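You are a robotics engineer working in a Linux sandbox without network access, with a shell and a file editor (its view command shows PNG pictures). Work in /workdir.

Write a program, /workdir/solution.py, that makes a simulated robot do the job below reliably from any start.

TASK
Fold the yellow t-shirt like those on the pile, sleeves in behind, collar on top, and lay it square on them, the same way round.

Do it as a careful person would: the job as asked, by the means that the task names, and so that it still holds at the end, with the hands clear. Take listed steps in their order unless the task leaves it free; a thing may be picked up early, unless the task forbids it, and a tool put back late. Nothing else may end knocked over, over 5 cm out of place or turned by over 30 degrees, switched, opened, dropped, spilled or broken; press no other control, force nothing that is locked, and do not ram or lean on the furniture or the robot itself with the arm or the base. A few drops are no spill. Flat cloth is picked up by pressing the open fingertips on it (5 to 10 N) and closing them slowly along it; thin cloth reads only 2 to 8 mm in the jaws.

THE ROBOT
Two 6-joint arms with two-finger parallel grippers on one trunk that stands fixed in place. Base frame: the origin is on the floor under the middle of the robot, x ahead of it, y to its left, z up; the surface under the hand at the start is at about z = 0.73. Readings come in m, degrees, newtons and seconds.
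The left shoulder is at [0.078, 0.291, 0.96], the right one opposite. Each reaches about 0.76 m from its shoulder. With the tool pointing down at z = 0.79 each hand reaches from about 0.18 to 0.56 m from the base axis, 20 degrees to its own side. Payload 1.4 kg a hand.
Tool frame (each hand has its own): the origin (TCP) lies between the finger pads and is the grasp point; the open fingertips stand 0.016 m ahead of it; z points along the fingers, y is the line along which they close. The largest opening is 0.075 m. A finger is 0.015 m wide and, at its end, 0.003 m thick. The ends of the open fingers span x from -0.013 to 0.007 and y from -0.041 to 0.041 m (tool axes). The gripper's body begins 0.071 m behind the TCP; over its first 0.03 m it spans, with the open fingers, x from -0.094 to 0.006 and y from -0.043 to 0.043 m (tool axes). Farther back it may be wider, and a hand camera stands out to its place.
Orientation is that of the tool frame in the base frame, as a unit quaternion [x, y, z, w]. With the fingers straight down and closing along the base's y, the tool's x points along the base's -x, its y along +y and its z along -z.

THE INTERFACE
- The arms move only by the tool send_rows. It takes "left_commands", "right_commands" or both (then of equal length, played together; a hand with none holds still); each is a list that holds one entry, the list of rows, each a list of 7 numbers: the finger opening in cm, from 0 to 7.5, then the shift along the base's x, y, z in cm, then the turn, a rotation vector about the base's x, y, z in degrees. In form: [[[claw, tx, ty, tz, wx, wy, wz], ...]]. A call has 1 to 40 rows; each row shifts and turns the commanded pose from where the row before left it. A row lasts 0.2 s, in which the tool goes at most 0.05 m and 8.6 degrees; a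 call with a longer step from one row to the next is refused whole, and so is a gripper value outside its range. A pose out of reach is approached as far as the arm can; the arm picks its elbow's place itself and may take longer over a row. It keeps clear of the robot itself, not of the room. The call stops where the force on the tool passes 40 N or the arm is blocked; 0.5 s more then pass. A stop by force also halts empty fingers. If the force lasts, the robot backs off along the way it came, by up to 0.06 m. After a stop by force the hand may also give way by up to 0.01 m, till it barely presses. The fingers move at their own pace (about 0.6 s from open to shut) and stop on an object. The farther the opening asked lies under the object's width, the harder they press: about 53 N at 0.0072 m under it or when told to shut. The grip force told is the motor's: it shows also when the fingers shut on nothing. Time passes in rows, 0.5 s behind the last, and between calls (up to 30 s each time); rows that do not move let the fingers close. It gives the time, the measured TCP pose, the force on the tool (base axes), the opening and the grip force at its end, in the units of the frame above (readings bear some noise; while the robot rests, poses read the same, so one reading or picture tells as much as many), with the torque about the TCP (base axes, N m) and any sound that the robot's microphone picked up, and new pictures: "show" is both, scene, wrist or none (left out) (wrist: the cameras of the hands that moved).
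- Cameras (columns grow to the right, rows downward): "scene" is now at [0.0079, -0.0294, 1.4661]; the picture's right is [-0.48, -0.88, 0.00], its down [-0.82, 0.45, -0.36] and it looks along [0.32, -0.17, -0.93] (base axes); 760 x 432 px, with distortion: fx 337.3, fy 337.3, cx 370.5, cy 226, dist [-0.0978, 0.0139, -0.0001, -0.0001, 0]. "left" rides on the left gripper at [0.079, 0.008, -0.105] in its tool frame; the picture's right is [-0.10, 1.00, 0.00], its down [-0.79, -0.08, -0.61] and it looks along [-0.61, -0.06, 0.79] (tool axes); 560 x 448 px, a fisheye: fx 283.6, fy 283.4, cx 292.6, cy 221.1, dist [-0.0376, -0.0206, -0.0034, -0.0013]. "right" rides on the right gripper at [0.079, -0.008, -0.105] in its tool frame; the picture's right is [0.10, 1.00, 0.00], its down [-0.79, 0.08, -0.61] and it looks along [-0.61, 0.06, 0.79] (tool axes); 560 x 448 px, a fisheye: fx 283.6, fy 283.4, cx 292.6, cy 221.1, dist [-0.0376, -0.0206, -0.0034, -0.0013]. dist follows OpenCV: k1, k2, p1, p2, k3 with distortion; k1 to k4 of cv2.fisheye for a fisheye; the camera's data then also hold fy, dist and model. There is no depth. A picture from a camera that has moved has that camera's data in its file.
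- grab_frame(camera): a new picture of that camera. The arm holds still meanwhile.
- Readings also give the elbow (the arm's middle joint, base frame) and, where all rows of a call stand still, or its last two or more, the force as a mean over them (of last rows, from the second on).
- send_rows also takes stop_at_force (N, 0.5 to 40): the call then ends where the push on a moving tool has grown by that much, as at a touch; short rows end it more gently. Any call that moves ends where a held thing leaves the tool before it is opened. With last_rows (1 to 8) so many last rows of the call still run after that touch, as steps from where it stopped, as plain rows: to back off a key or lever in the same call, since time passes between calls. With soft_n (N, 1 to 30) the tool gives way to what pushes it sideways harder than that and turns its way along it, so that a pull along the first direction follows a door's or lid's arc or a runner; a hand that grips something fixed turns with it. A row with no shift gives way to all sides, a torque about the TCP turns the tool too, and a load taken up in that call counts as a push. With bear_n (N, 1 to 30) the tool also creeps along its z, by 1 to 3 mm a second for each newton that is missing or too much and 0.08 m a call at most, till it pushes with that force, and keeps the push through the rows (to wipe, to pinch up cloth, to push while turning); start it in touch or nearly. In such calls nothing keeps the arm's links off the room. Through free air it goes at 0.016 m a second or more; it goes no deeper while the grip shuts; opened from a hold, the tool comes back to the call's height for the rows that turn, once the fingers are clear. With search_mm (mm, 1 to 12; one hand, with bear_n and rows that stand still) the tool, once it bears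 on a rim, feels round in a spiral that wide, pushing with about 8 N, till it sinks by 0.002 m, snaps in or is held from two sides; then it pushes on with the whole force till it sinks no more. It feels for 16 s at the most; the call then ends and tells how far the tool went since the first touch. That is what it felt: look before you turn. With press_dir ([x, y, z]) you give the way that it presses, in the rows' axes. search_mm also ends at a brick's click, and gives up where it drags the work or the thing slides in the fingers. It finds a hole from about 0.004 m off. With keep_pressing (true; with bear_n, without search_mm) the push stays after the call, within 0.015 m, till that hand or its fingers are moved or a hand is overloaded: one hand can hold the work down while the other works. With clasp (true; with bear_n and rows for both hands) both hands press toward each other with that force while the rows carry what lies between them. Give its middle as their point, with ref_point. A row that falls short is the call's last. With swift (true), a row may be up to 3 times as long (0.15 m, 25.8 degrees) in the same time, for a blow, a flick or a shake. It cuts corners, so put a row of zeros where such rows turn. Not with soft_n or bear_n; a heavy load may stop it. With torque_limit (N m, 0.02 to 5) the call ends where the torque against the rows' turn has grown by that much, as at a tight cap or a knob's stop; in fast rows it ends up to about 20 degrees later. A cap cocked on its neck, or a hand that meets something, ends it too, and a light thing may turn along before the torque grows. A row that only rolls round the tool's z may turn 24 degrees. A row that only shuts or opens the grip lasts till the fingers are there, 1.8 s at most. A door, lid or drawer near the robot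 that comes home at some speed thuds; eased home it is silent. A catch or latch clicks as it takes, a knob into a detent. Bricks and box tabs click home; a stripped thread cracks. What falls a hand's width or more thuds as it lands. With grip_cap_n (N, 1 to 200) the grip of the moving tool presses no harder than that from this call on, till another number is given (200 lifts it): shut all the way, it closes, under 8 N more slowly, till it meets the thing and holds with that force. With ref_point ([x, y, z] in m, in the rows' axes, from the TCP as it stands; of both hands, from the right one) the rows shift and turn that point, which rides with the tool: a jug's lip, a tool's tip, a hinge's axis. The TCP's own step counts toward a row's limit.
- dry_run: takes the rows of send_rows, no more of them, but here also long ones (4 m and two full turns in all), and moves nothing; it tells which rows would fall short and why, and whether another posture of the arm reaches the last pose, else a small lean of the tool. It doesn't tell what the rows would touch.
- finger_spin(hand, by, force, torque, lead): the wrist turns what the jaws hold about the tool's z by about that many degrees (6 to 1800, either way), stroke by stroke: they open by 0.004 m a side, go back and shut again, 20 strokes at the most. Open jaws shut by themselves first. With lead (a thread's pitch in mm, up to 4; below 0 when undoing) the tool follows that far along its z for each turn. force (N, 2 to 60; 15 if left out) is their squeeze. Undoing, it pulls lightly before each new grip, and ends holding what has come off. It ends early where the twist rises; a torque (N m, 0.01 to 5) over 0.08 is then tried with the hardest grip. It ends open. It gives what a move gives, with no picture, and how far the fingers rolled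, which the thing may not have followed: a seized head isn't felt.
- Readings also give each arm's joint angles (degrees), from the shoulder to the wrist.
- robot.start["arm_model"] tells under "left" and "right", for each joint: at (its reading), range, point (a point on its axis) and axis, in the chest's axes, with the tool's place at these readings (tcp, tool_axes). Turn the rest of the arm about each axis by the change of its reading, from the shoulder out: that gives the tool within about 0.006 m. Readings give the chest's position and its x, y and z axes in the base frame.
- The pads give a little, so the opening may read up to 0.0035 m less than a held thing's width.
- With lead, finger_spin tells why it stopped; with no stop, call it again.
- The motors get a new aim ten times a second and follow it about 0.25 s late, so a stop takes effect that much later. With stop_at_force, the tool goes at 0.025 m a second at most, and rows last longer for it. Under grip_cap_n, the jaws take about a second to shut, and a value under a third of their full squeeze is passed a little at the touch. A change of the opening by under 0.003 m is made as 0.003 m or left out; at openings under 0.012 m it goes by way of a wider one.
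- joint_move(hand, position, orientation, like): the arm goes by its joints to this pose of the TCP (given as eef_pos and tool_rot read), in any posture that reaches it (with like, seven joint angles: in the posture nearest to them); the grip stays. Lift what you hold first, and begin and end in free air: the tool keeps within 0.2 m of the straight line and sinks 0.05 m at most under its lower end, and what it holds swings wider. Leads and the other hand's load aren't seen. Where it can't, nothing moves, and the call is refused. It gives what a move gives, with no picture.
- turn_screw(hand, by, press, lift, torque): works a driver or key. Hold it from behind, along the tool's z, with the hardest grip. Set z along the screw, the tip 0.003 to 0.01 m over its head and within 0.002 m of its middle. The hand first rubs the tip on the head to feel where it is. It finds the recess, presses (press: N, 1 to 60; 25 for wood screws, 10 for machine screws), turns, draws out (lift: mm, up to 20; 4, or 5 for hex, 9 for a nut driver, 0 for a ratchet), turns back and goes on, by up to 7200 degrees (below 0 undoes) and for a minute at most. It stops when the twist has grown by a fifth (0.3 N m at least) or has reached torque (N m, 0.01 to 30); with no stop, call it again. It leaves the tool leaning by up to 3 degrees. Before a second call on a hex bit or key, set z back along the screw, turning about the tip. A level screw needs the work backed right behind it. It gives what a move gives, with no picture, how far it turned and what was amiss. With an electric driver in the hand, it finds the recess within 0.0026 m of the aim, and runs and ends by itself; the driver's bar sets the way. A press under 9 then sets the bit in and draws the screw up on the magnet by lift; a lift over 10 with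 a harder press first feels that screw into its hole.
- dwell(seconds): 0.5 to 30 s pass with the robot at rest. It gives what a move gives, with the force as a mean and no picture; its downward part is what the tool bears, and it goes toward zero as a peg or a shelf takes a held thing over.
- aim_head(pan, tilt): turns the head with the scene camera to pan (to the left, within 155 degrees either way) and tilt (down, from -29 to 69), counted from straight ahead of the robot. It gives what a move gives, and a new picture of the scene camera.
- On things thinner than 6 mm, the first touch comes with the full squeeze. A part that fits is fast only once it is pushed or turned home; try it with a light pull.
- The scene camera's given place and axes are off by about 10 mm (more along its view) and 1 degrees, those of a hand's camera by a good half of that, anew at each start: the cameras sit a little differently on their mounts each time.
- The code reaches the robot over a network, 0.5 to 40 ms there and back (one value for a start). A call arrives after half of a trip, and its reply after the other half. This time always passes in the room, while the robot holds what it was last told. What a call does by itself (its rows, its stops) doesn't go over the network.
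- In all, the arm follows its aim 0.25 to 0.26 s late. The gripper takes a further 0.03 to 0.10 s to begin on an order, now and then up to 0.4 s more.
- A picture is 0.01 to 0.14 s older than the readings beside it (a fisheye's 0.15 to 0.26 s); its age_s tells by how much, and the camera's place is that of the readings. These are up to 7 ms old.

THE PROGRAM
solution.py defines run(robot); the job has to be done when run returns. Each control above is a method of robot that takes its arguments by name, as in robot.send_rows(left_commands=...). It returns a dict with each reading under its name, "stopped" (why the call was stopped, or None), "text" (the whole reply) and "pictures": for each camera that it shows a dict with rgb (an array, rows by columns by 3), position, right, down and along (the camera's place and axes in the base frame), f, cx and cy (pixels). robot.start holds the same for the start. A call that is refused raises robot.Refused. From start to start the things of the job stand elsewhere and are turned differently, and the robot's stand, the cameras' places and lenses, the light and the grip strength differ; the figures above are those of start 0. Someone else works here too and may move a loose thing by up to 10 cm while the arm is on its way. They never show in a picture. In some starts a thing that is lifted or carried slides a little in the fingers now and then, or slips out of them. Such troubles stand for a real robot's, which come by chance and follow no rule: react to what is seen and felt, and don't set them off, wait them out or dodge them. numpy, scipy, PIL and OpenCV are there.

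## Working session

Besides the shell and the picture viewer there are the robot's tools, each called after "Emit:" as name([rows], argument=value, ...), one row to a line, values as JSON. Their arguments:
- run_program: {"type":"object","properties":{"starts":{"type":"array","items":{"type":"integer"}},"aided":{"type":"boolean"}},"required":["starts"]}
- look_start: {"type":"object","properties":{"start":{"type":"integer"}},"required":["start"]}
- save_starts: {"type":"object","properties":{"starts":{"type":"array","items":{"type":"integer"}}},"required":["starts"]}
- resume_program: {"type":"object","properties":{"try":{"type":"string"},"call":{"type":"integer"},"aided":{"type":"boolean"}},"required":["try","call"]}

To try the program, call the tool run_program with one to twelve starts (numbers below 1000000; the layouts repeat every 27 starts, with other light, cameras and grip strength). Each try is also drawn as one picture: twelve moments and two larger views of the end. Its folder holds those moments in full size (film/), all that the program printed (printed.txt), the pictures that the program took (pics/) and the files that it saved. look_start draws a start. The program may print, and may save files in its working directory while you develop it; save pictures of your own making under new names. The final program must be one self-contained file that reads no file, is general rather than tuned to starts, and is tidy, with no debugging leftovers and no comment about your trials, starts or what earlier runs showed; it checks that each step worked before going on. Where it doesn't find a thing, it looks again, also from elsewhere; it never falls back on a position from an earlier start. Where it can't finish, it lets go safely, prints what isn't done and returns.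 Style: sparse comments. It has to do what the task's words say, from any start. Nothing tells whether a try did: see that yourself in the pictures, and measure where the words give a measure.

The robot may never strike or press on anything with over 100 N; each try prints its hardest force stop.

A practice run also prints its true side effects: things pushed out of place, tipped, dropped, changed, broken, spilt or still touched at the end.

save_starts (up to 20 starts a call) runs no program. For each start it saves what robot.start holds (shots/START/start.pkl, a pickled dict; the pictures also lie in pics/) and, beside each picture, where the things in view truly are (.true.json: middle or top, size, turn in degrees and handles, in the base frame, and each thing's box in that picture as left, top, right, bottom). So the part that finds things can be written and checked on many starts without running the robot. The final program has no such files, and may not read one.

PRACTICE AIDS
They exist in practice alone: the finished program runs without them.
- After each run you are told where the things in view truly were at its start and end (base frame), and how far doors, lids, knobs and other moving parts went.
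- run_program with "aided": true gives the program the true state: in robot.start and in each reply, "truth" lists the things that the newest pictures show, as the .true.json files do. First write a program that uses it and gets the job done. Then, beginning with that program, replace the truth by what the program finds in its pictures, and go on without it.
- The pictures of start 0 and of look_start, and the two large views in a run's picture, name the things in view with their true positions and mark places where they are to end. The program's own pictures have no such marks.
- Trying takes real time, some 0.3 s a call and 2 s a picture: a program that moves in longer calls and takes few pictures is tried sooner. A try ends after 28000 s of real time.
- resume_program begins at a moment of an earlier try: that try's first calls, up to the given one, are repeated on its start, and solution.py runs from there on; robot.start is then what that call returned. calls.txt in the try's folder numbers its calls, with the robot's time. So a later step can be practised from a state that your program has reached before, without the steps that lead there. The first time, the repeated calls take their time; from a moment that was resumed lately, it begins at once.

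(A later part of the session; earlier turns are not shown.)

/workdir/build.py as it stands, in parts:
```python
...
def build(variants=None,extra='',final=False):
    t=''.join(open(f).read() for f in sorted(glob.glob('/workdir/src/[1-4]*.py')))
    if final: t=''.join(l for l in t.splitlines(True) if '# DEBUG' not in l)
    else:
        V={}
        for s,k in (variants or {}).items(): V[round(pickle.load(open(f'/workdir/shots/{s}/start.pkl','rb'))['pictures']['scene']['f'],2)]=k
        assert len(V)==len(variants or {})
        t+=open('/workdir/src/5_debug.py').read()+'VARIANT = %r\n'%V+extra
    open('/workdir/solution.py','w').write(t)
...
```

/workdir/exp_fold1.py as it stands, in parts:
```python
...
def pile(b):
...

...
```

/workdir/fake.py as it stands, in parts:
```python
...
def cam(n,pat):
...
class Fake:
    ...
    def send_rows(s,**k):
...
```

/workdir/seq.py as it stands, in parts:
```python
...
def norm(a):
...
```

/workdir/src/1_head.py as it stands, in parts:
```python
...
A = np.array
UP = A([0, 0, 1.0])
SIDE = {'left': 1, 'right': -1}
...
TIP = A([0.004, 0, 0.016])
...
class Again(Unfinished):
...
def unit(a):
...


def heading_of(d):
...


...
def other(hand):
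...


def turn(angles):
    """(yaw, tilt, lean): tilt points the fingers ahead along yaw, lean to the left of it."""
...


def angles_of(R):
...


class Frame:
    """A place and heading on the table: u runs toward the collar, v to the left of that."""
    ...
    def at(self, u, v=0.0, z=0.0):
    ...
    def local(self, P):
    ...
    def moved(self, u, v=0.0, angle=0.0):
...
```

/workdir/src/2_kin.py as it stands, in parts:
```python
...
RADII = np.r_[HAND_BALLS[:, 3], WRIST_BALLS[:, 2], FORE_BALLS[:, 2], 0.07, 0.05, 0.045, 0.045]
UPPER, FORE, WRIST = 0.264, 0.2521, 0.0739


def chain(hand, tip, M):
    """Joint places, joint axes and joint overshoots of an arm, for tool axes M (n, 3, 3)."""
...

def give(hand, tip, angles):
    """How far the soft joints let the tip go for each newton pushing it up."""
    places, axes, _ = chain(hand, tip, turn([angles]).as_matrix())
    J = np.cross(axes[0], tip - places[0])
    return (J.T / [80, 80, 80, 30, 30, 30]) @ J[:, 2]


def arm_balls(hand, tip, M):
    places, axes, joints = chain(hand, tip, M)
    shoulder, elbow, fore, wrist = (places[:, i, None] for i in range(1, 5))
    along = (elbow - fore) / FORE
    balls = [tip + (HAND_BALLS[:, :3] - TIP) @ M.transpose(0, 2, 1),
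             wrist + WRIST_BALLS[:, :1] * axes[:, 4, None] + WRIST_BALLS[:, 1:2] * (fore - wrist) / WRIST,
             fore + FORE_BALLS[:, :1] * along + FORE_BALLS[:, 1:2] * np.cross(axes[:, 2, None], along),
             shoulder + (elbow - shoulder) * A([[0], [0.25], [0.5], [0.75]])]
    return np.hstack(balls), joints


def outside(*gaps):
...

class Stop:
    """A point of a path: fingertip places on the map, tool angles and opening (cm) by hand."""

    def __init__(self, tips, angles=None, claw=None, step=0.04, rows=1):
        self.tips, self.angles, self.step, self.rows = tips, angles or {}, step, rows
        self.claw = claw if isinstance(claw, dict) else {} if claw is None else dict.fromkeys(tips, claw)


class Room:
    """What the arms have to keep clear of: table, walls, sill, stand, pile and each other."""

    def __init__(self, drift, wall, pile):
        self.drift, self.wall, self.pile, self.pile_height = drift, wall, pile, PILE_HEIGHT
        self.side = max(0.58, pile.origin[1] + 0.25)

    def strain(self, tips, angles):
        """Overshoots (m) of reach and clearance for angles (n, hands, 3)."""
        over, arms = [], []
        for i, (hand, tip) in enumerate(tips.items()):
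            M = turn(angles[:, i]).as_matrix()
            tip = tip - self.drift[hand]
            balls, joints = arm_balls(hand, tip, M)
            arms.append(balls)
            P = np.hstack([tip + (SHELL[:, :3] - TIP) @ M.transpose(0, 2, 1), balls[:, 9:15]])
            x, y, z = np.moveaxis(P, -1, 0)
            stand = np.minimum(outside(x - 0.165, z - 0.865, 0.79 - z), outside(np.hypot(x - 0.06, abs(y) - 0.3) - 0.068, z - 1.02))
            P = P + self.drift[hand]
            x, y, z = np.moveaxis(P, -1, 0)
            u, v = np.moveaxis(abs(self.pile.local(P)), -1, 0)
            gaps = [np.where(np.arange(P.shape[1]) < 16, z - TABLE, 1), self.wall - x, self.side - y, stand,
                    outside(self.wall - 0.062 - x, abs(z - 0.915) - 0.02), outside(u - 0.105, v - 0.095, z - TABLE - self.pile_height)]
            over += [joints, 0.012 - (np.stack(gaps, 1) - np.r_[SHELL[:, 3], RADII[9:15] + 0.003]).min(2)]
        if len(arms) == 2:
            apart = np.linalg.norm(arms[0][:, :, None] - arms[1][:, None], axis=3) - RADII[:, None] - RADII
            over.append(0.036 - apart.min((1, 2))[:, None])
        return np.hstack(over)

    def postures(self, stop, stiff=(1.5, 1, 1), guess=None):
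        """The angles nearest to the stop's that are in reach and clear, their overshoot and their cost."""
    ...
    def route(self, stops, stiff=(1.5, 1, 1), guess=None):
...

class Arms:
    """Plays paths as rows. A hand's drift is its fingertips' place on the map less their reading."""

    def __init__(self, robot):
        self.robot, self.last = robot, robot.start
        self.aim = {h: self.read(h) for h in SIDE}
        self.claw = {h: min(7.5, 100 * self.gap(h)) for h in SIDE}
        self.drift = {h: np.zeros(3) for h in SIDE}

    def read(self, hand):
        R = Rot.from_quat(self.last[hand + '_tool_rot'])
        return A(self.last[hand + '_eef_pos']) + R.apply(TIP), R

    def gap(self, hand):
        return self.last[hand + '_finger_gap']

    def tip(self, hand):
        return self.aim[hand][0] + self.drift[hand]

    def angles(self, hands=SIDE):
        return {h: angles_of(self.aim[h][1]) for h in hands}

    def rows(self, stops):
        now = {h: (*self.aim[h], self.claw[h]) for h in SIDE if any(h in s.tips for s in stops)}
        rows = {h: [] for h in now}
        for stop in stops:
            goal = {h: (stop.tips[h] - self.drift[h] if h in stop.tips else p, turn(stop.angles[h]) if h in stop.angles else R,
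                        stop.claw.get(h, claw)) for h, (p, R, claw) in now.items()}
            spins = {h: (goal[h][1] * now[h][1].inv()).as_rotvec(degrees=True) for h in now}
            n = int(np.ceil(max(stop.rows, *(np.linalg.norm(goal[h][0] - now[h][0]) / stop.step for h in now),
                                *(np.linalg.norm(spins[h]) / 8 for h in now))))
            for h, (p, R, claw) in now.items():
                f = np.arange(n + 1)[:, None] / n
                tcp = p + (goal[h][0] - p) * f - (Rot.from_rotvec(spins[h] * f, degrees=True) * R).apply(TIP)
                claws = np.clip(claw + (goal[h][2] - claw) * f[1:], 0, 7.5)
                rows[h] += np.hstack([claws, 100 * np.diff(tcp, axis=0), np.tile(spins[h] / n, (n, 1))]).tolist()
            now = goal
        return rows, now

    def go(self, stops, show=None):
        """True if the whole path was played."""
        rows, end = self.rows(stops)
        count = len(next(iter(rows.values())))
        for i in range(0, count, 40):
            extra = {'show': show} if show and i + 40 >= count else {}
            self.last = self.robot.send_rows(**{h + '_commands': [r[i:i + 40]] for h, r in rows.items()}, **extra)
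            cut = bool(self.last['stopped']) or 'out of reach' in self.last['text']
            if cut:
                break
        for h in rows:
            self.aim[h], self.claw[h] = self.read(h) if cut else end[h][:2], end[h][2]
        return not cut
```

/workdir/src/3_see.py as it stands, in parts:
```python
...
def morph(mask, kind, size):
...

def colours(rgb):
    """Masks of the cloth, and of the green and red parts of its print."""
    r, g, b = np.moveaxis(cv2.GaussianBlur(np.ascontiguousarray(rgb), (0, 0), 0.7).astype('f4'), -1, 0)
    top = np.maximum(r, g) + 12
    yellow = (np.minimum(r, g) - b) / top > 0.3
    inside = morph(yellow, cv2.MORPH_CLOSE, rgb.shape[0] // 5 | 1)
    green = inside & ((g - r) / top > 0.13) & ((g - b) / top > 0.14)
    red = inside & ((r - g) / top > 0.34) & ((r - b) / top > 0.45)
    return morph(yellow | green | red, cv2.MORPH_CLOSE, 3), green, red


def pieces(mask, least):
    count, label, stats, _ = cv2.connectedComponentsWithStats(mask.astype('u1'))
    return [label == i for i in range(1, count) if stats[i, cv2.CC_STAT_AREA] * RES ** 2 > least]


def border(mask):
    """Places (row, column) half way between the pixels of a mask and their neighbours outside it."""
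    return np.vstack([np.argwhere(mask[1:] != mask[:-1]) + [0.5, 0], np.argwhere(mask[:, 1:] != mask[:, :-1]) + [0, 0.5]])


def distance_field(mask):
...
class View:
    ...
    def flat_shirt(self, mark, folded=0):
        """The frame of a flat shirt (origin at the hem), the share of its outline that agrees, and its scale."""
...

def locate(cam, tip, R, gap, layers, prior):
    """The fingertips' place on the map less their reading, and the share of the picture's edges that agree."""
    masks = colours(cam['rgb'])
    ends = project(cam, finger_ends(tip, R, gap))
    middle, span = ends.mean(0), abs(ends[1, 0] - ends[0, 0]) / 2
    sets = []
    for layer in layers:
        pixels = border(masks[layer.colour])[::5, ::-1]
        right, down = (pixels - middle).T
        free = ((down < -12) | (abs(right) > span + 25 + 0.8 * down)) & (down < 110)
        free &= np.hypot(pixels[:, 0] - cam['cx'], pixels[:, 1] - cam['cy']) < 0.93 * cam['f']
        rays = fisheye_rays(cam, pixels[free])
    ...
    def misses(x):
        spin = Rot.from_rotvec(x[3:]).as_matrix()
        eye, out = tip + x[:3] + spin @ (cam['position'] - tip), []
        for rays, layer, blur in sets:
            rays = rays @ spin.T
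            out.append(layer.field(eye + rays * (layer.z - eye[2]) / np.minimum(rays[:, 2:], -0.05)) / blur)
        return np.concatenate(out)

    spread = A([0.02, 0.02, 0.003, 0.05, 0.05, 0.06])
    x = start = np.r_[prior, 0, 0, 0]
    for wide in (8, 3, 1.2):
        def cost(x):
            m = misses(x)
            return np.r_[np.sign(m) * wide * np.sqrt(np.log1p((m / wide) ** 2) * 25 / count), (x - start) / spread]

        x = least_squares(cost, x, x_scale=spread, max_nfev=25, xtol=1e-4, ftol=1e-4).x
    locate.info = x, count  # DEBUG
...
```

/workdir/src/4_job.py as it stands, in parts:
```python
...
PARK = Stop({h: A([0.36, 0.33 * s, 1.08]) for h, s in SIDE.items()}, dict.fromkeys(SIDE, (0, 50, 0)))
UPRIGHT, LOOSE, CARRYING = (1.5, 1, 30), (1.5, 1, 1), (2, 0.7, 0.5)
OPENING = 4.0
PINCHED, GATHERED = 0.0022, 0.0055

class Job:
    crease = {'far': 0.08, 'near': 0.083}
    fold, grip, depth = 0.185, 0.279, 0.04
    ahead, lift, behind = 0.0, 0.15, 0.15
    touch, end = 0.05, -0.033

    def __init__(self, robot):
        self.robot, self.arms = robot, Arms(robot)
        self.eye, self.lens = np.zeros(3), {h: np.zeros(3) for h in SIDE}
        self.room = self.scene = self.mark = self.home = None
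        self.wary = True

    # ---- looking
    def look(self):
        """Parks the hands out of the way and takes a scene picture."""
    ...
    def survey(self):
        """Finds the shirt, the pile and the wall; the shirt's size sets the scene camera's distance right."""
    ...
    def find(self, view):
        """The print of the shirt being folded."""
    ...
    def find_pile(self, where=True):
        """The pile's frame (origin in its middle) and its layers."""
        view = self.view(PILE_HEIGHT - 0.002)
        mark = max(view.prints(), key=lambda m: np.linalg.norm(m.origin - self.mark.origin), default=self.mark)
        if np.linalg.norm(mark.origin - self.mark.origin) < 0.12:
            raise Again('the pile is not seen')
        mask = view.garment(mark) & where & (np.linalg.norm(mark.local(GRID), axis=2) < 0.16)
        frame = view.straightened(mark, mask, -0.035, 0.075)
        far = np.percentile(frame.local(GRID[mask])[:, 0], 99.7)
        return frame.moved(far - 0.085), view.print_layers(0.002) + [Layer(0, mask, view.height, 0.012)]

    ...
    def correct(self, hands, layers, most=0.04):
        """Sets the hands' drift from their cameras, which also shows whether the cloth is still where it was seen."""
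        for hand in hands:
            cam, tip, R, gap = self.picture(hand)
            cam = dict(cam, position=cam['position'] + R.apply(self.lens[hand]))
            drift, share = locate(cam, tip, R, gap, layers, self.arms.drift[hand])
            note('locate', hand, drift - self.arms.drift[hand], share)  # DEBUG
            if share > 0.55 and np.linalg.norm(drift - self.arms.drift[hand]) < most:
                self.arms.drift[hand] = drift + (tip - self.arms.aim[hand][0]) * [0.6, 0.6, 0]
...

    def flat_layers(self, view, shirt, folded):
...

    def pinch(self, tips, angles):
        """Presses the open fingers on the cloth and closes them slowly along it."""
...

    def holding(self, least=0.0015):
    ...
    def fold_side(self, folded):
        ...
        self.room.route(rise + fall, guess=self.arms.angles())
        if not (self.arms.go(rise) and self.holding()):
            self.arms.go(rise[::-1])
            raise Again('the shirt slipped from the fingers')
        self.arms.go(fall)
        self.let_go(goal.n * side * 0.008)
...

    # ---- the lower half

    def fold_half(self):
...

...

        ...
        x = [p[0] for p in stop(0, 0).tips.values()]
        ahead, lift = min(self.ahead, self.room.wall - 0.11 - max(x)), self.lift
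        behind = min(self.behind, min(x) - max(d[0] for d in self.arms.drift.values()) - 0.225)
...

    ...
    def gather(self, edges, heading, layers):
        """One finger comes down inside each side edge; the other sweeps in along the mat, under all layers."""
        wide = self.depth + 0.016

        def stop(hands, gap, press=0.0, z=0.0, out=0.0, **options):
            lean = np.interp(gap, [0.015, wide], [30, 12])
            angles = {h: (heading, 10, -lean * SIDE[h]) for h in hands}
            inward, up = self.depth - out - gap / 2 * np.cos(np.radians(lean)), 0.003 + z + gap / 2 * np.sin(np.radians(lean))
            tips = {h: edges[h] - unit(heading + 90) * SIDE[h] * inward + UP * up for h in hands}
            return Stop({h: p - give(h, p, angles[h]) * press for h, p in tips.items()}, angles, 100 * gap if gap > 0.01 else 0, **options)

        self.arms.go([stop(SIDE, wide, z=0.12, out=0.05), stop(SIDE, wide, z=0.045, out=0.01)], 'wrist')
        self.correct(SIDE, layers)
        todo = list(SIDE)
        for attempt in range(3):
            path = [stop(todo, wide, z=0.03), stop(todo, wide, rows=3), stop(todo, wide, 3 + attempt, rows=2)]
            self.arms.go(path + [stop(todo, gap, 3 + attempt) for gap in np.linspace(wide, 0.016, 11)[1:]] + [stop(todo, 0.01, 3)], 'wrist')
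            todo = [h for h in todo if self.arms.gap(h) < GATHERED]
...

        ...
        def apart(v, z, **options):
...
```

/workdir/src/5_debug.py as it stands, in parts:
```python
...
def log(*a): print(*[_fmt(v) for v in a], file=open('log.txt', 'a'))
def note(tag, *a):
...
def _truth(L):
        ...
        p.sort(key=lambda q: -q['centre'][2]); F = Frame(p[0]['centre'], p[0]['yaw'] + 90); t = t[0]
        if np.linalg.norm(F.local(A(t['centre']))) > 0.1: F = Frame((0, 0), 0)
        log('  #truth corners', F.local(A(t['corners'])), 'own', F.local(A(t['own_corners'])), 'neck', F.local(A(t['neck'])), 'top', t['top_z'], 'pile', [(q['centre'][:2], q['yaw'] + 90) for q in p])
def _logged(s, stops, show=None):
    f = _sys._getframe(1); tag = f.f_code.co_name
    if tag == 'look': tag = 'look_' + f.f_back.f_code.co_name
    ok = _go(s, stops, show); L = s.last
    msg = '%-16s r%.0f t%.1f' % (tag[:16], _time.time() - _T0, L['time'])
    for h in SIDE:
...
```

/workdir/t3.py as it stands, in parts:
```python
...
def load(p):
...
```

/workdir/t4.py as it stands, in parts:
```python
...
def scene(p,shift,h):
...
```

```bash
cd /workdir; cp -r src src_025; python3 - <<'EOF'
s=open('src/2_kin.py').read()
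old=s[s.index("def give(hand"):s.index("def arm_balls")]
new='''def pressing(hand, tip, R, force):
    """The pose to ask of the soft joints so that the tip stays in its pose and presses down with this force."""
    if not force:
        return tip, R
    places, axes, _ = chain(hand, tip, R.as_matrix()[None])
    bends = -force * np.cross(axes[0], tip - places[0])[:, 2] / STIFFNESS
    for place, axis, bend in list(zip(places[0], axes[0], bends))[::-1]:
        spin = Rot.from_rotvec(axis * bend)
        tip, R = place + spin.apply(tip - place), spin * R
    return tip, R


'''
s=s.replace(old,new).replace("UPPER, FORE, WRIST = 0.264, 0.2521, 0.0739\n","UPPER, FORE, WRIST = 0.264, 0.2521, 0.0739\nSTIFFNESS = A([80, 85, 100, 18, 20, 30])\n")
old=s[s.index("class Stop"):s.index("class Room")]
new='''class Stop:
    """A point of a path: fingertip places on the map, tool angles and opening (cm) by hand."""

    def __init__(self, tips, angles=None, claw=None, press=0.0, step=0.04, rows=1):
        self.tips, self.angles, self.press, self.step, self.rows = tips, angles or {}, press, step, rows
        self.claw = claw if isinstance(claw, dict) else {} if claw is None else dict.fromkeys(tips, claw)


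'''
s=s.replace(old,new)
s=s.replace("outside(self.wall - 0.062 - x, abs(z - 0.915) - 0.02), outside","outside(self.wall - 0.062 - x, abs(z - 0.915) - 0.02) - 0.014,\n                    outside")
old=s[s.index("class Arms"):]
new='''class Arms:
    """Plays paths as rows. A hand's drift is its fingertips' place on the map less their reading."""

    def __init__(self, robot):
        self.robot, self.last = robot, robot.start
        self.aim = {h: self.read(h) for h in SIDE}
        self.asked = dict(self.aim)
        self.claw = {h: min(7.5, 100 * self.gap(h)) for h in SIDE}
        self.drift = {h: np.zeros(3) for h in SIDE}

    def read(self, hand):
        R = Rot.from_quat(self.last[hand + '_tool_rot'])
        return A(self.last[hand + '_eef_pos']) + R.apply(TIP), R

    def gap(self, hand):
        return self.last[hand + '_finger_gap']

    def tip(self, hand):
        return self.aim[hand][0] + self.drift[hand]

    def angles(self):
        return {h: angles_of(self.aim[h][1]) for h in SIDE}

    def rows(self, stops):
        rows = {h: [] for h in SIDE if any(h in stop.tips for stop in stops)}
        for stop in stops:
            before, claws = dict(self.asked), dict(self.claw)
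            for h, tip in stop.tips.items():
                self.aim[h] = tip - self.drift[h], turn(stop.angles[h]) if h in stop.angles else self.aim[h][1]
                self.asked[h] = pressing(h, *self.aim[h], stop.press)
            self.claw.update(stop.claw)
            shifts = {h: self.asked[h][0] - before[h][0] for h in rows}
            spins = {h: (self.asked[h][1] * before[h][1].inv()).as_rotvec(degrees=True) for h in rows}
            n = int(np.ceil(max(stop.rows, *(np.linalg.norm(shifts[h]) / stop.step for h in rows),
                                *(np.linalg.norm(spins[h]) / 8 for h in rows))))
            f = np.arange(n + 1)[:, None] / n
            for h in rows:
                tcp = shifts[h] * f - (Rot.from_rotvec(spins[h] * f, degrees=True) * before[h][1]).apply(TIP)
                claw = np.clip(claws[h] + (self.claw[h] - claws[h]) * f[1:], 0, 7.5)
                rows[h] += np.hstack([claw, 100 * np.diff(tcp, axis=0), np.tile(spins[h] / n, (n, 1))]).tolist()
        return rows

    def go(self, stops, show=None):
        """True if the whole path was played."""
        rows = self.rows(stops)
        count = len(next(iter(rows.values())))
        for i in range(0, count, 40):
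            extra = {'show': show} if show and i + 40 >= count else {}
            self.last = self.robot.send_rows(**{h + '_commands': [r[i:i + 40]] for h, r in rows.items()}, **extra)
            if self.last['stopped'] or 'out of reach' in self.last['text']:
                for h in rows:
                    self.aim[h] = self.asked[h] = self.read(h)
                return False
        return True

    def must(self, stops, show=None):
        if not self.go(stops, show):
            raise Again('an arm is held up on its way')


'''
s=s.replace(old,new)
open('src/2_kin.py','w').write(s)

s=open('src/3_see.py').read()
old=s[s.index("def colours"):s.index("def pieces")]
new='''def colours(rgb):
    """Masks of the cloth, and of the green and red parts of its print."""
    r, g, b = np.moveaxis(cv2.GaussianBlur(np.ascontiguousarray(rgb), (0, 0), 0.7).astype('f4'), -1, 0)
    top, tint, size = np.maximum(r, g) + 12, np.log((r + 4) / (g + 4)), rgb.shape[0] // 5 | 1
    yellow = (np.minimum(r, g) - b) / top > 0.3
    plain = (yellow & (abs(tint - 0.15) < 0.2)).astype('f4')
    usual = (cv2.blur(tint * plain, (size, size)) + 0.0015) / (cv2.blur(plain, (size, size)) + 0.01)
    inside = morph(yellow, cv2.MORPH_CLOSE, size)
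    green = inside & (tint < usual - 0.27) & ((g - b) / top > 0.14)
    red = inside & (tint > np.maximum(usual + 0.27, 0.38)) & ((r - b) / top > 0.45)
    return morph(yellow | green | red, cv2.MORPH_CLOSE, 3), green, red


def largest(mask):
    """The mask without its lesser pieces."""
    _, label, stats, _ = cv2.connectedComponentsWithStats(mask.astype('u1'))
    area = np.r_[0, stats[1:, cv2.CC_STAT_AREA]]
    return (area > 0.3 * area.max())[label]


'''
s=s.replace(old,new)
s=s.replace("    masks = colours(cam['rgb'])\n    ends","    cloth, *prints = colours(cam['rgb'])\n    masks = [largest(cloth), *prints]\n    ends")
s=s.replace("def locate(cam, tip, R, gap, layers, prior):","def locate(cam, tip, R, gap, layers, prior, doubt):").replace("spread = A([0.02, 0.02,","spread = A([doubt, doubt,")
open('src/3_see.py','w').write(s)

s=open('src/4_job.py').read()
s=s.replace("PINCHED, GATHERED = 0.0022, 0.0055","GATHERED = 0.0055")
s=s.replace("ahead, lift, behind = 0.0, 0.15, 0.15\n    touch, end = 0.05, -0.033","ahead, lift, behind = 0.07, 0.15, 0.08\n    touch, end = 0.055, -0.015\n    own = 'far'")
s=s.replace("drift, share = locate(cam, tip, R, gap, layers, self.arms.drift[hand])","drift, share = locate(cam, tip, R, gap, layers, self.arms.drift[hand], most / 3)")
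old=s[s.index("    def pinch(self"):s.index("    # ---- the lower half")]
new='''    def holds(self, hand):
        """Thin cloth reads about 2 mm when squeezed hard, and more when it is not."""
        return 0.02 > self.arms.gap(hand) > (0.0013 if self.arms.last[hand + '_finger_force'] > 25 else 0.002)

    def pinch(self, tips, angles):
        """Presses the open fingers on the cloth and closes them slowly along it."""
        todo = list(tips)
        for press in (8, 11, 13):
            touch = {h: tips[h] + UP * 0.004 for h in todo}
            path = [Stop(touch, angles, rows=2), Stop(touch, press=press, rows=2)]
            path += [Stop(touch, claw=claw, press=press + 0.3 * (i % 2 == 0)) for i, claw in enumerate(np.linspace(OPENING, 1.3, 7)[1:])]
            self.arms.must(path + [Stop(touch, claw=0, press=press + 0.6)])
            todo = [h for h in todo if not self.holds(h)]
            if not todo:
                return
            touch = {h: touch[h] for h in todo}
            self.arms.must([Stop(touch, claw=OPENING, press=2, rows=3), Stop({h: p + UP * 0.012 for h, p in touch.items()}, rows=2)])
        raise Again('the fingers do not take the cloth')

    def lift(self, path):
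        """Plays a path with cloth in both hands; where one has lost it, the other puts it back."""
        if not (self.arms.go(path) and all(self.holds(h) for h in SIDE)):
            self.arms.go(path[::-1])
            raise Again('the shirt slipped from the fingers')

    def let_go(self, way=0.0):
        """Opens the fingers, draws them back along themselves, then up and apart."""
        arms, angles = self.arms, self.arms.angles()
        tips = {h: arms.tip(h) + way for h in SIDE}
        opening = Stop({h: tips[h] + UP * 0.002 for h in SIDE}, claw={h: max(3.0, arms.claw[h]) for h in SIDE}, rows=3)
        drawn_out = {h: tips[h] - arms.aim[h][1].apply([0, 0, 0.035]) for h in SIDE}
        clear = {h: A([min(p[0], self.room.wall - 0.14), p[1] + 0.1 * SIDE[h], p[2] + 0.06]) for h, p in drawn_out.items()}
        easy = {h: a * [1, 1, 0.3] for h, a in angles.items()}
        arms.go([opening] + self.room.route([Stop(drawn_out, angles, rows=2), Stop(clear, easy)], guess=angles))

    # ---- the sides

    def span(self, shirt, side, near):
        """Where along a crease to grip, and how far back the hands must go to pass the sill on their way up."""
        x, slope = shirt.at(0, side * 0.08)[0], shirt.e[0]
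        room = (self.room.wall - 0.112 - x) / slope
        far = np.clip(room, np.clip(room + 0.022, 0.3, 0.33), 0.35)
        back = max(0, far - room)
        return {'near': np.clip((0.236 + self.arms.drift[near][0] - x) / slope + back, 0.028, 0.07), 'far': far}, back

    def first_side(self, shirt):
        """The side to begin with, and where that fold should leave the shirt for the other side's."""
        middle = shirt.at(0.19)
        side = 1 if middle[1] < 0 else -1
        y = side * max(side * middle[1] + 0.02, 0)
        if side > 0:
            y = max(middle[1] + 0.02, min(y, self.room.pile.origin[1] - 0.29))
        shift = abs(y - middle[1])
        slack = np.degrees((shift - 0.015) / 0.17)
        x = np.clip(middle[0], min(0.4, self.room.wall - 0.262), self.room.wall - 0.262)
        x = min(x, middle[0] + 0.25 * shift)
        return side, Frame((x, y), shirt.heading - np.clip(shirt.heading, -slack, slack)).moved(-0.19)

    def fold_side(self, folded):
        """Lifts the shirt along a crease till the side hangs free, and lays it down again over that side."""
        arms, room, view = self.arms, self.room, self.view(0.003)
        shirt = view.flat_shirt(self.find(view), folded)[0]
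        side, goal = (-folded, shirt.moved(0, -folded * 0.008)) if folded else self.first_side(shirt)
        first = 'left' if side > 0 else 'right'
        second = other(first)
        far, near = (first, second) if self.own == 'far' else (second, first)
        span, back = self.span(shirt, side, near)
        goal = goal.moved(-self.span(goal, side, near)[1] if not folded else -back)
        note('side', side, far, shirt.origin, shirt.heading, goal.origin, goal.heading, span, back)  # DEBUG
        yaw = dict.fromkeys(SIDE, 0.0)
        stiff = {first: (2, 1, 1), second: (4, 1, 6)}

        def crease(frame, v=0.0, z=0.0, taut=0.0, **options):
            tips = {far: frame.at(span['far'] + taut, side * (self.crease['far'] + v), z),
                    near: frame.at(span['near'] - taut, side * (self.crease['near'] + v), z)}
            return Stop(tips, {h: (frame.heading + yaw[h], 32 if h == far else -8, -side * 40 * (h == first)) for h in tips}, **options)

        both = room.postures(crease(goal, 0, 0.04), stiff)[0]
        yaw = {h: both[h][0] - goal.heading for h in SIDE}
        stiff = {first: (8, 1, 1), second: (8, 1, 6)}
        stop = crease(shirt)
        tips, upright = stop.tips, {h: (*a[:2], 0) for h, a in stop.angles.items()}
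        hover = {far: tips[far] + [-0.03, 0.02 * SIDE[far], 0.05], near: tips[near] + UP * 0.03}
        aside = hover[second] + [0.01, 0.13 * SIDE[second], 0.04]
        layers = self.flat_layers(view, shirt, folded)

        arms.must(room.route([Stop({first: hover[first], second: aside}, upright, OPENING)], (3, 1, 3)), 'wrist')
        self.correct([first], layers if first == far else layers[:1])
        angles = room.postures(Stop({first: tips[first]}, upright), (8, 1, 30))[0]
        arms.must([Stop({first: tips[first] + UP * 0.018}, angles)])
        self.pinch({first: tips[first]}, angles)
        held = tips[first] + UP * 0.018
        angles = room.postures(Stop({first: held, second: tips[second]}, stop.angles), {**stiff, second: (8, 1, 30)})[0]
        arms.must([Stop({first: held}, {first: angles[first] * [1, 1, 0.5]}, rows=2),
                   Stop({first: held, second: (aside + hover[second]) / 2}, angles)]
                  + room.route([Stop({first: held, second: hover[second]}, angles, step=0.03)], stiff), 'wrist')
        self.correct([second], layers if second == far else layers[:1])
        arms.must([Stop({first: held, second: tips[second] + UP * 0.018}, angles)])
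        self.pinch({second: tips[second]}, angles)

        top = 0.148 if folded else 0.158
        start, peak = crease(shirt.moved(-back), taut=0.002), crease(goal, -top, top, 0.002)
        rise = [Stop({h: p + (peak.tips[h] - p) * [f ** 1.3, f ** 1.3, f] for h, p in start.tips.items()}, peak.angles, step=0.025,
                     rows=3 if f < 0.3 else 1) for f in (0.16, 0.45, 0.7, 1)]
        fall = [crease(goal, v, z, 0.002, step=0.017) for v, z in (
            (0.012 - top, top - 0.004), (0.035 - top, top - 0.022), (-0.075, 0.085), (-0.035, 0.045), (-0.008, 0.022), (0, 0.015))]
        room.route(rise + fall, stiff, arms.angles())
        self.lift(rise)
        arms.go(fall)
        self.let_go(goal.n * side * 0.008)
        self.look()
        return side

'''
s=s.replace(old,new)
s=s.replace("ahead, lift, behind = 0.07","ahead, height, behind = 0.07").replace("max(x)), self.lift","max(x)), self.height")
s=s.replace('''        if not (self.arms.go(rise) and self.holding()):
            self.arms.go(rise[::-1])
            raise Again('the shirt slipped from the fingers')
''','''        self.lift(rise)
''')
old=s[s.index("        wide = self.depth + 0.016"):s.index("        self.correct(SIDE, layers)\n        todo")]
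new='''        wide = self.depth + 0.016
        low = Stop({h: edges[h] + UP * 0.05 for h in SIDE}, {h: (heading, 10, -12 * s) for h, s in SIDE.items()})
        tilt = {h: a[1] for h, a in self.room.postures(low, (30, 1, 30))[0].items()}

        def stop(hands, gap, press=0.0, z=0.0, out=0.0, **options):
            lean = np.interp(gap, [0.015, wide], [30, 12])
            inward, up = self.depth - out - gap / 2 * np.cos(np.radians(lean)), 0.003 + z + gap / 2 * np.sin(np.radians(lean))
            tips = {h: edges[h] - unit(heading + 90) * SIDE[h] * inward + UP * up for h in hands}
            return Stop(tips, {h: (heading, tilt[h], -lean * SIDE[h]) for h in hands}, 100 * gap if gap > 0.01 else 0, press, **options)

        self.arms.must(self.room.route([stop(SIDE, wide, z=0.12, out=0.05)]) + [stop(SIDE, wide, z=0.045, out=0.01)], 'wrist')
'''
s=s.replace(old,new)
s=s.replace("self.arms.go(path + [stop(todo, gap,","self.arms.must(path + [stop(todo, gap,")
s=s.replace("UPRIGHT, LOOSE, CARRYING = (1.5, 1, 30), (1.5, 1, 1), (2, 0.7, 0.5)","UPRIGHT, CARRYING = (1.5, 1, 30), (2, 0.7, 0.5)")
open('src/4_job.py','w').write(s)

s=open('src/5_debug.py').read()
s=s.replace("""        if np.linalg.norm(F.local(A(t['centre']))) > 0.1: F = Frame((0, 0), 0)
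        log('  #truth corners', F.local(A(t['corners'])), 'own', F.local(A(t['own_corners'])), 'neck', F.local(A(t['neck'])), 'top', t['top_z'], 'pile', [(q['centre'][:2], q['yaw'] + 90) for q in p])""",
"""        if np.linalg.norm(F.local(A(t['centre']))) > 0.1: F = Frame((0, 0), 0)
        try: log('  #truth corners', F.local(A(t['corners'])), 'own', F.local(A(t['own_corners'])), 'neck', F.local(A(t['neck'])), 'top', t['top_z'], 'pile', [(q['centre'][:2], q['yaw'] + 90) for q in p])
        except Exception as e: log('  #truth', repr(e), str(t))""")
open('src/5_debug.py','w').write(s)
EOF
cat > b.py <<'EOF'
from build import build
X=dict(own='far'); Y=dict(own='near')
build(variants={3:X,10:X,24:X,19:X,16:X,12:X,8:Y,7:Y,6:Y,20:Y,5:Y,14:Y})
EOF
python3 b.py; python3 - <<'EOF'
import json,glob
print([t for t in json.load(open(glob.glob('/workdir/shots/3/pics/*scene.true.json')[0]))['things'] if 'shirt' in t['name']])
EOF
python3 fake.py 14 3; cut -c1-150 /tmp/log.txt | head -20
```

```text
[{'name': 'yellow t-shirt', 'centre': [0.403, -0.061, 0.732], 'corners': [[0.202, -0.217, 0.732], [0.51, -0.288, 0.733], [0.497, 0.172, 0.733], [0.194, 0.084, 0.732]], 'top_z': 0.739, 'own_corners': [[0.194, 0.084, 0.732], [0.202, -0.217, 0.732], [0.51, -0.288, 0.733], [0.497, 0.172, 0.733]], 'lies_open': 1.0, 'neck': [0.583, -0.056, 0.732], 'box': [225, 132, 449, 327]}, {'name': 'folded yellow t-shirt', 'centre': [0.376, 0.347, 0.76], 'size': [0.18, 0.199, 0.02], 'yaw': -85.0, 'tilt': 0, 'foot_top_z': [0.75, 0.771], 'box': [97, 213, 187, 320]}, {'name': 'folded yellow t-shirt', 'centre': [0.37, 0.352, 0.74], 'size': [0.18, 0.199, 0.02], 'yaw': -88.0, 'tilt': 0, 'foot_top_z': [0.727, 0.752], 'box': [102, 226, 187, 326]}]
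14
cpu 4.7
look_stack       r5 t97.1 | l 0.360 0.33
  #lens l[0.0,0.0,0.0] r[0.0,0.0,0.0]
  #side 1 right [0.208,-0.052,0.73] 1.179 [0.21,0.0,0.73] 0.000 n0.030 f0.350 0
  #side -1 left [0.228,0.028,0.73] -2.540 [0.228,0.02,0.73] -2.540 n0.028 f0.350 0
  #strip [0.422,0.01,0.73] -2.795 [[0.077,-0.083],[0.083,-0.085],[0.09,-0.087],[0.09,-0.09],[0.091,-0.097]]
  #pile [0.407,0.39,0.73] -26.736 0.000
  #packet [0.338,0.013,0.73] -1.091 [[0.094,-0.09],[0.091,-0.093],[0.095,-0.095],[0.098,-0.098],[0.096,-0.098],[0.089,-0.095]] [-0.116,-0.098] [0.099,0.098]
3
cpu 5.1
look_stack       r10 t96.1 | l 0.360 0.3
  #lens l[0.0,0.0,0.0] r[0.0,0.0,0.0]
  #side 1 left [0.195,-0.061,0.73] 2.127 [0.185,0.0,0.73] 0.000 n0.044 f0.333 0
  #side -1 right [0.212,0.025,0.73] -1.152 [0.197,0.017,0.73] -1.152 n0.041 f0.330 0.015
  #strip [0.41,0.01,0.73] -0.525 [[0.081,-0.083],[0.088,-0.086],[0.092,-0.092],[0.093,-0.095],[0.094,-0.09]]
  #pile [0.369,0.348,0.73] 4.529 0.000
  #packet [0.32,0.01,0.73] 1.055 [[0.093,-0.093],[0.091,-0.091],[0.094,-0.094],[0.098,-0.098],[0.101,-0.097],[0.089,-0.099]] [-0.114,-0.099] [0.103,0.101]
variant {'own': 'far'}
look_survey      r5 t1.9 | l 0.360 0.330 1.080 (0 50 0) e[0,0,0] Fz 0 g 74.9/0 | r 0.360 -0.330 1.080 (0 50 0) e[0,0,0] Fz -0 g 74.9/0
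calibrate        r6 t4.6 | l 0.271 0.037 0.790 (2 0 0) e[0,0,0] Fz 0 g 50.0/0 | r 0.278 -0.153 0.790 (2 0 0) e[0,0,0] Fz -0 g 50.0/0
  #lens l[0.0,0.0,0.0] r[0.0,0.0,0.0]
  #side 1 left [0.195,-0.061,0.73] 2.127 [0.185,0.0,0.73] 0.000 n0.044 f0.333 0
must             r6 t6.3 | l 0.495 0.051 0.780 (0 32 0) e[0,0,0] Fz 0 g 40.0/0 | r 0.246 -0.107 0.800 (1 -8 0) e[0,0,0] Fz -0 g 40.0/0
must             r6 t7.2 | l 0.525 0.031 0.748 (0 34 0) e[0,0,0] Fz 0 g 40.0/0
must             r6 t9.9 | l 0.496 0.048 0.697 (0 28 3) e[-29,17,-37] Fz 0 g 6.0/0
must             r6 t12.6 | l 0.525 0.031 0.748 (0 33 -53) e[0,0,0] Fz 0 g 6.0/0 | r 0.236 0.023 0.760 (1 -16 0) e[0,0,0] Fz -0 g 40.0/0
must             r6 t13.3 | l 0.525 0.031 0.748 (0 33 -53) e[0,0,0] Fz 0 g 6.0/0 | r 0.236 0.023 0.748 (1 -16 0) e[0,0,0] Fz -0 g 40.0/0
must             r6 t16.0 | r 0.238 0.017 0.716 (1 -15 -1) e[2,-6,-18] Fz -0 g 6.0/0
lift             r7 t18.7 | l 0.520 -0.078 0.888 (-1 36 -43) e[0,0,0] Fz 0 g 6.0/0 | r 0.227 -0.075 0.888 (0 -8 0) e[0,0,0] Fz -0 g 6.0/0
fold_side        r7 t22.4 | l 0.520 0.080 0.745 (-1 32 -54) e[0,0,0] Fz 0 g 6.0/0 | r 0.227 0.083 0.745 (-1 -19 2) e[0,0,0] Fz -0 g 6.0/0
let_go           r7 t24.9 | l 0.497 0.213 0.822 (-1 32 -16) e[0,0,0] Fz 0 g 30.0/0 | r 0.239 -0.011 0.838 (-1 -19 0) e[0,0,0] Fz -0 g 30.0/0
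look_fold_side   r7 t27.6 | l 0.360 0.330 1.080 (0 50 0) e[0,0,0] Fz 0 g 30.0/0 | r 0.360 -0.330 1.080 (0 50 0) e[0,0,0] Fz -0 g 30.0/0
  #side -1 right [0.212,0.025,0.73] -1.152 [0.197,0.017,0.73] -1.152 n0.041 f0.330 0.015
must             r7 t30.3 | l 0.261 0.071 0.800 (0 -7 0) e[0,0,0] Fz 0 g 40.0/0 | r 0.510 -0.082 0.780 (0 31 0) e[0,0,0] Fz -0 g 40.0/0
must             r7 t31.2 | r 0.540 -0.062 0.748 (0 39 0) e[0,0,0] Fz -0 g 40.0/0
must             r7 t33.9 | r 0.508 -0.078 0.695 (0 32 -3) e[-32,-16,-39] Fz -0 g 6.0/0
must             r7 t36.6 | l 0.251 -0.059 0.760 (0 -10 0) e[0,0,0] Fz 0 g 40.0/0 | r 0.540 -0.062 0.748 (0 35 55) e[0,0,0] Fz -0 g 6.0/0
```

```bash
cd /workdir; python3 - <<'EOF'
s=open('src/5_debug.py').read()
s=s.replace("f = _sys._getframe(1); tag = f.f_code.co_name\n","f = _sys._getframe(1)\n    if f.f_code.co_name == 'must': f = f.f_back\n    tag = f.f_code.co_name\n")
open('src/5_debug.py','w').write(s)
EOF
python3 b.py; cat > t13.py <<'EOF'
import glob,json,numpy as np,lib,solution as S,os
def cam(p):
    c=lib.load(p[:-4])
    for k in ('position','right','down','along'): c[k]=np.array(c[k])
    return c
class R:
    def aim_head(s,**k): pass
os.chdir('/tmp')
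for p in sorted(glob.glob('/workdir/runs/025_start*/pics/002_scene.png')):
    s=p.split('start')[1].split('/')[0]
    import pickle; r=R(); r.start=pickle.load(open(f'/workdir/shots/{s}/start.pkl','rb'))
    j=S.Job(r); j.scene=cam(p); j.look=lambda:None; j.survey()
    T=[t for f in glob.glob(f'/workdir/shots/{s}/pics/*scene.true.json') for t in json.load(open(f))['things']]
    t=sorted([t for t in T if t['name'].startswith('folded')],key=lambda t:-t['centre'][2])[0]; sh=[t for t in T if t['name']=='yellow t-shirt'][0]
    v=j.view(0.003); F=v.flat_shirt(j.find(v))[0]; off=F.at(0.384)-sh['neck']; o=np.array(sh['own_corners']); hd=S.heading_of(o[0]-o[1])-90
    P=S.Frame(t['centre'],t['yaw']+90); d=np.radians(F.heading-hd); rel=j.home.origin-F.at(0.384); rel=S.Rot.from_rotvec([0,0,-d]).apply(rel)+sh['neck']
    print(s,'map off',off[:2].round(3),'%.1f'%np.degrees(d),'pile err',P.local(rel).round(3),'%.1f'%(j.home.heading-np.degrees(d)-P.heading),'wall %.3f'%(j.room.wall-off[0]))
EOF
python3 t13.py
```

```text
10 map off [-0.009 -0.007] -0.2 pile err [ 0.002 -0.006] -2.2 wall 0.642
12 map off [-0.005 -0.014] -0.9 pile err [ 0.003 -0.014] -3.1 wall 0.642
14 map off [0.026 0.007] -0.4 pile err [ 0.001 -0.009] -1.4 wall 0.695
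16 map off [0.009 0.009] 0.0 pile err [ 0.001 -0.005] -0.6 wall 0.692
19 map off [-0.001 -0.007] 0.3 pile err [-0.002 -0.002] 2.2 wall 0.642
20 map off [0.004 0.009] -0.6 pile err [-0.001 -0.006] -0.1 wall 0.643
24 map off [ 0.009 -0.005] -0.5 pile err [-0.003 -0.009] -1.6 wall 0.692
3 map off [-0.004  0.009] 0.6 pile err [ 0.001 -0.006] -1.0 wall 0.641
5 map off [ 0.    -0.025] 0.7 pile err [ 0.    -0.008] -1.0 wall 0.695
6 map off [-0.016 -0.004] -0.9 pile err [-0.001 -0.005] 0.1 wall 0.641
7 map off [-0.023  0.003] -0.3 pile err [ 0.001 -0.004] -1.3 wall 0.744
8 map off [-0.005  0.009] 0.3 pile err [-0.002 -0.006] 0.0 wall 0.642
```

```bash
cd /workdir; sed -i 's/return frame.moved(far - 0.085), view/return frame.moved(far - 0.085, 0.006), view/' src/4_job.py; python3 b.py; python3 fake.py 14 | head -2
```

```text
14
cpu 4.6
```

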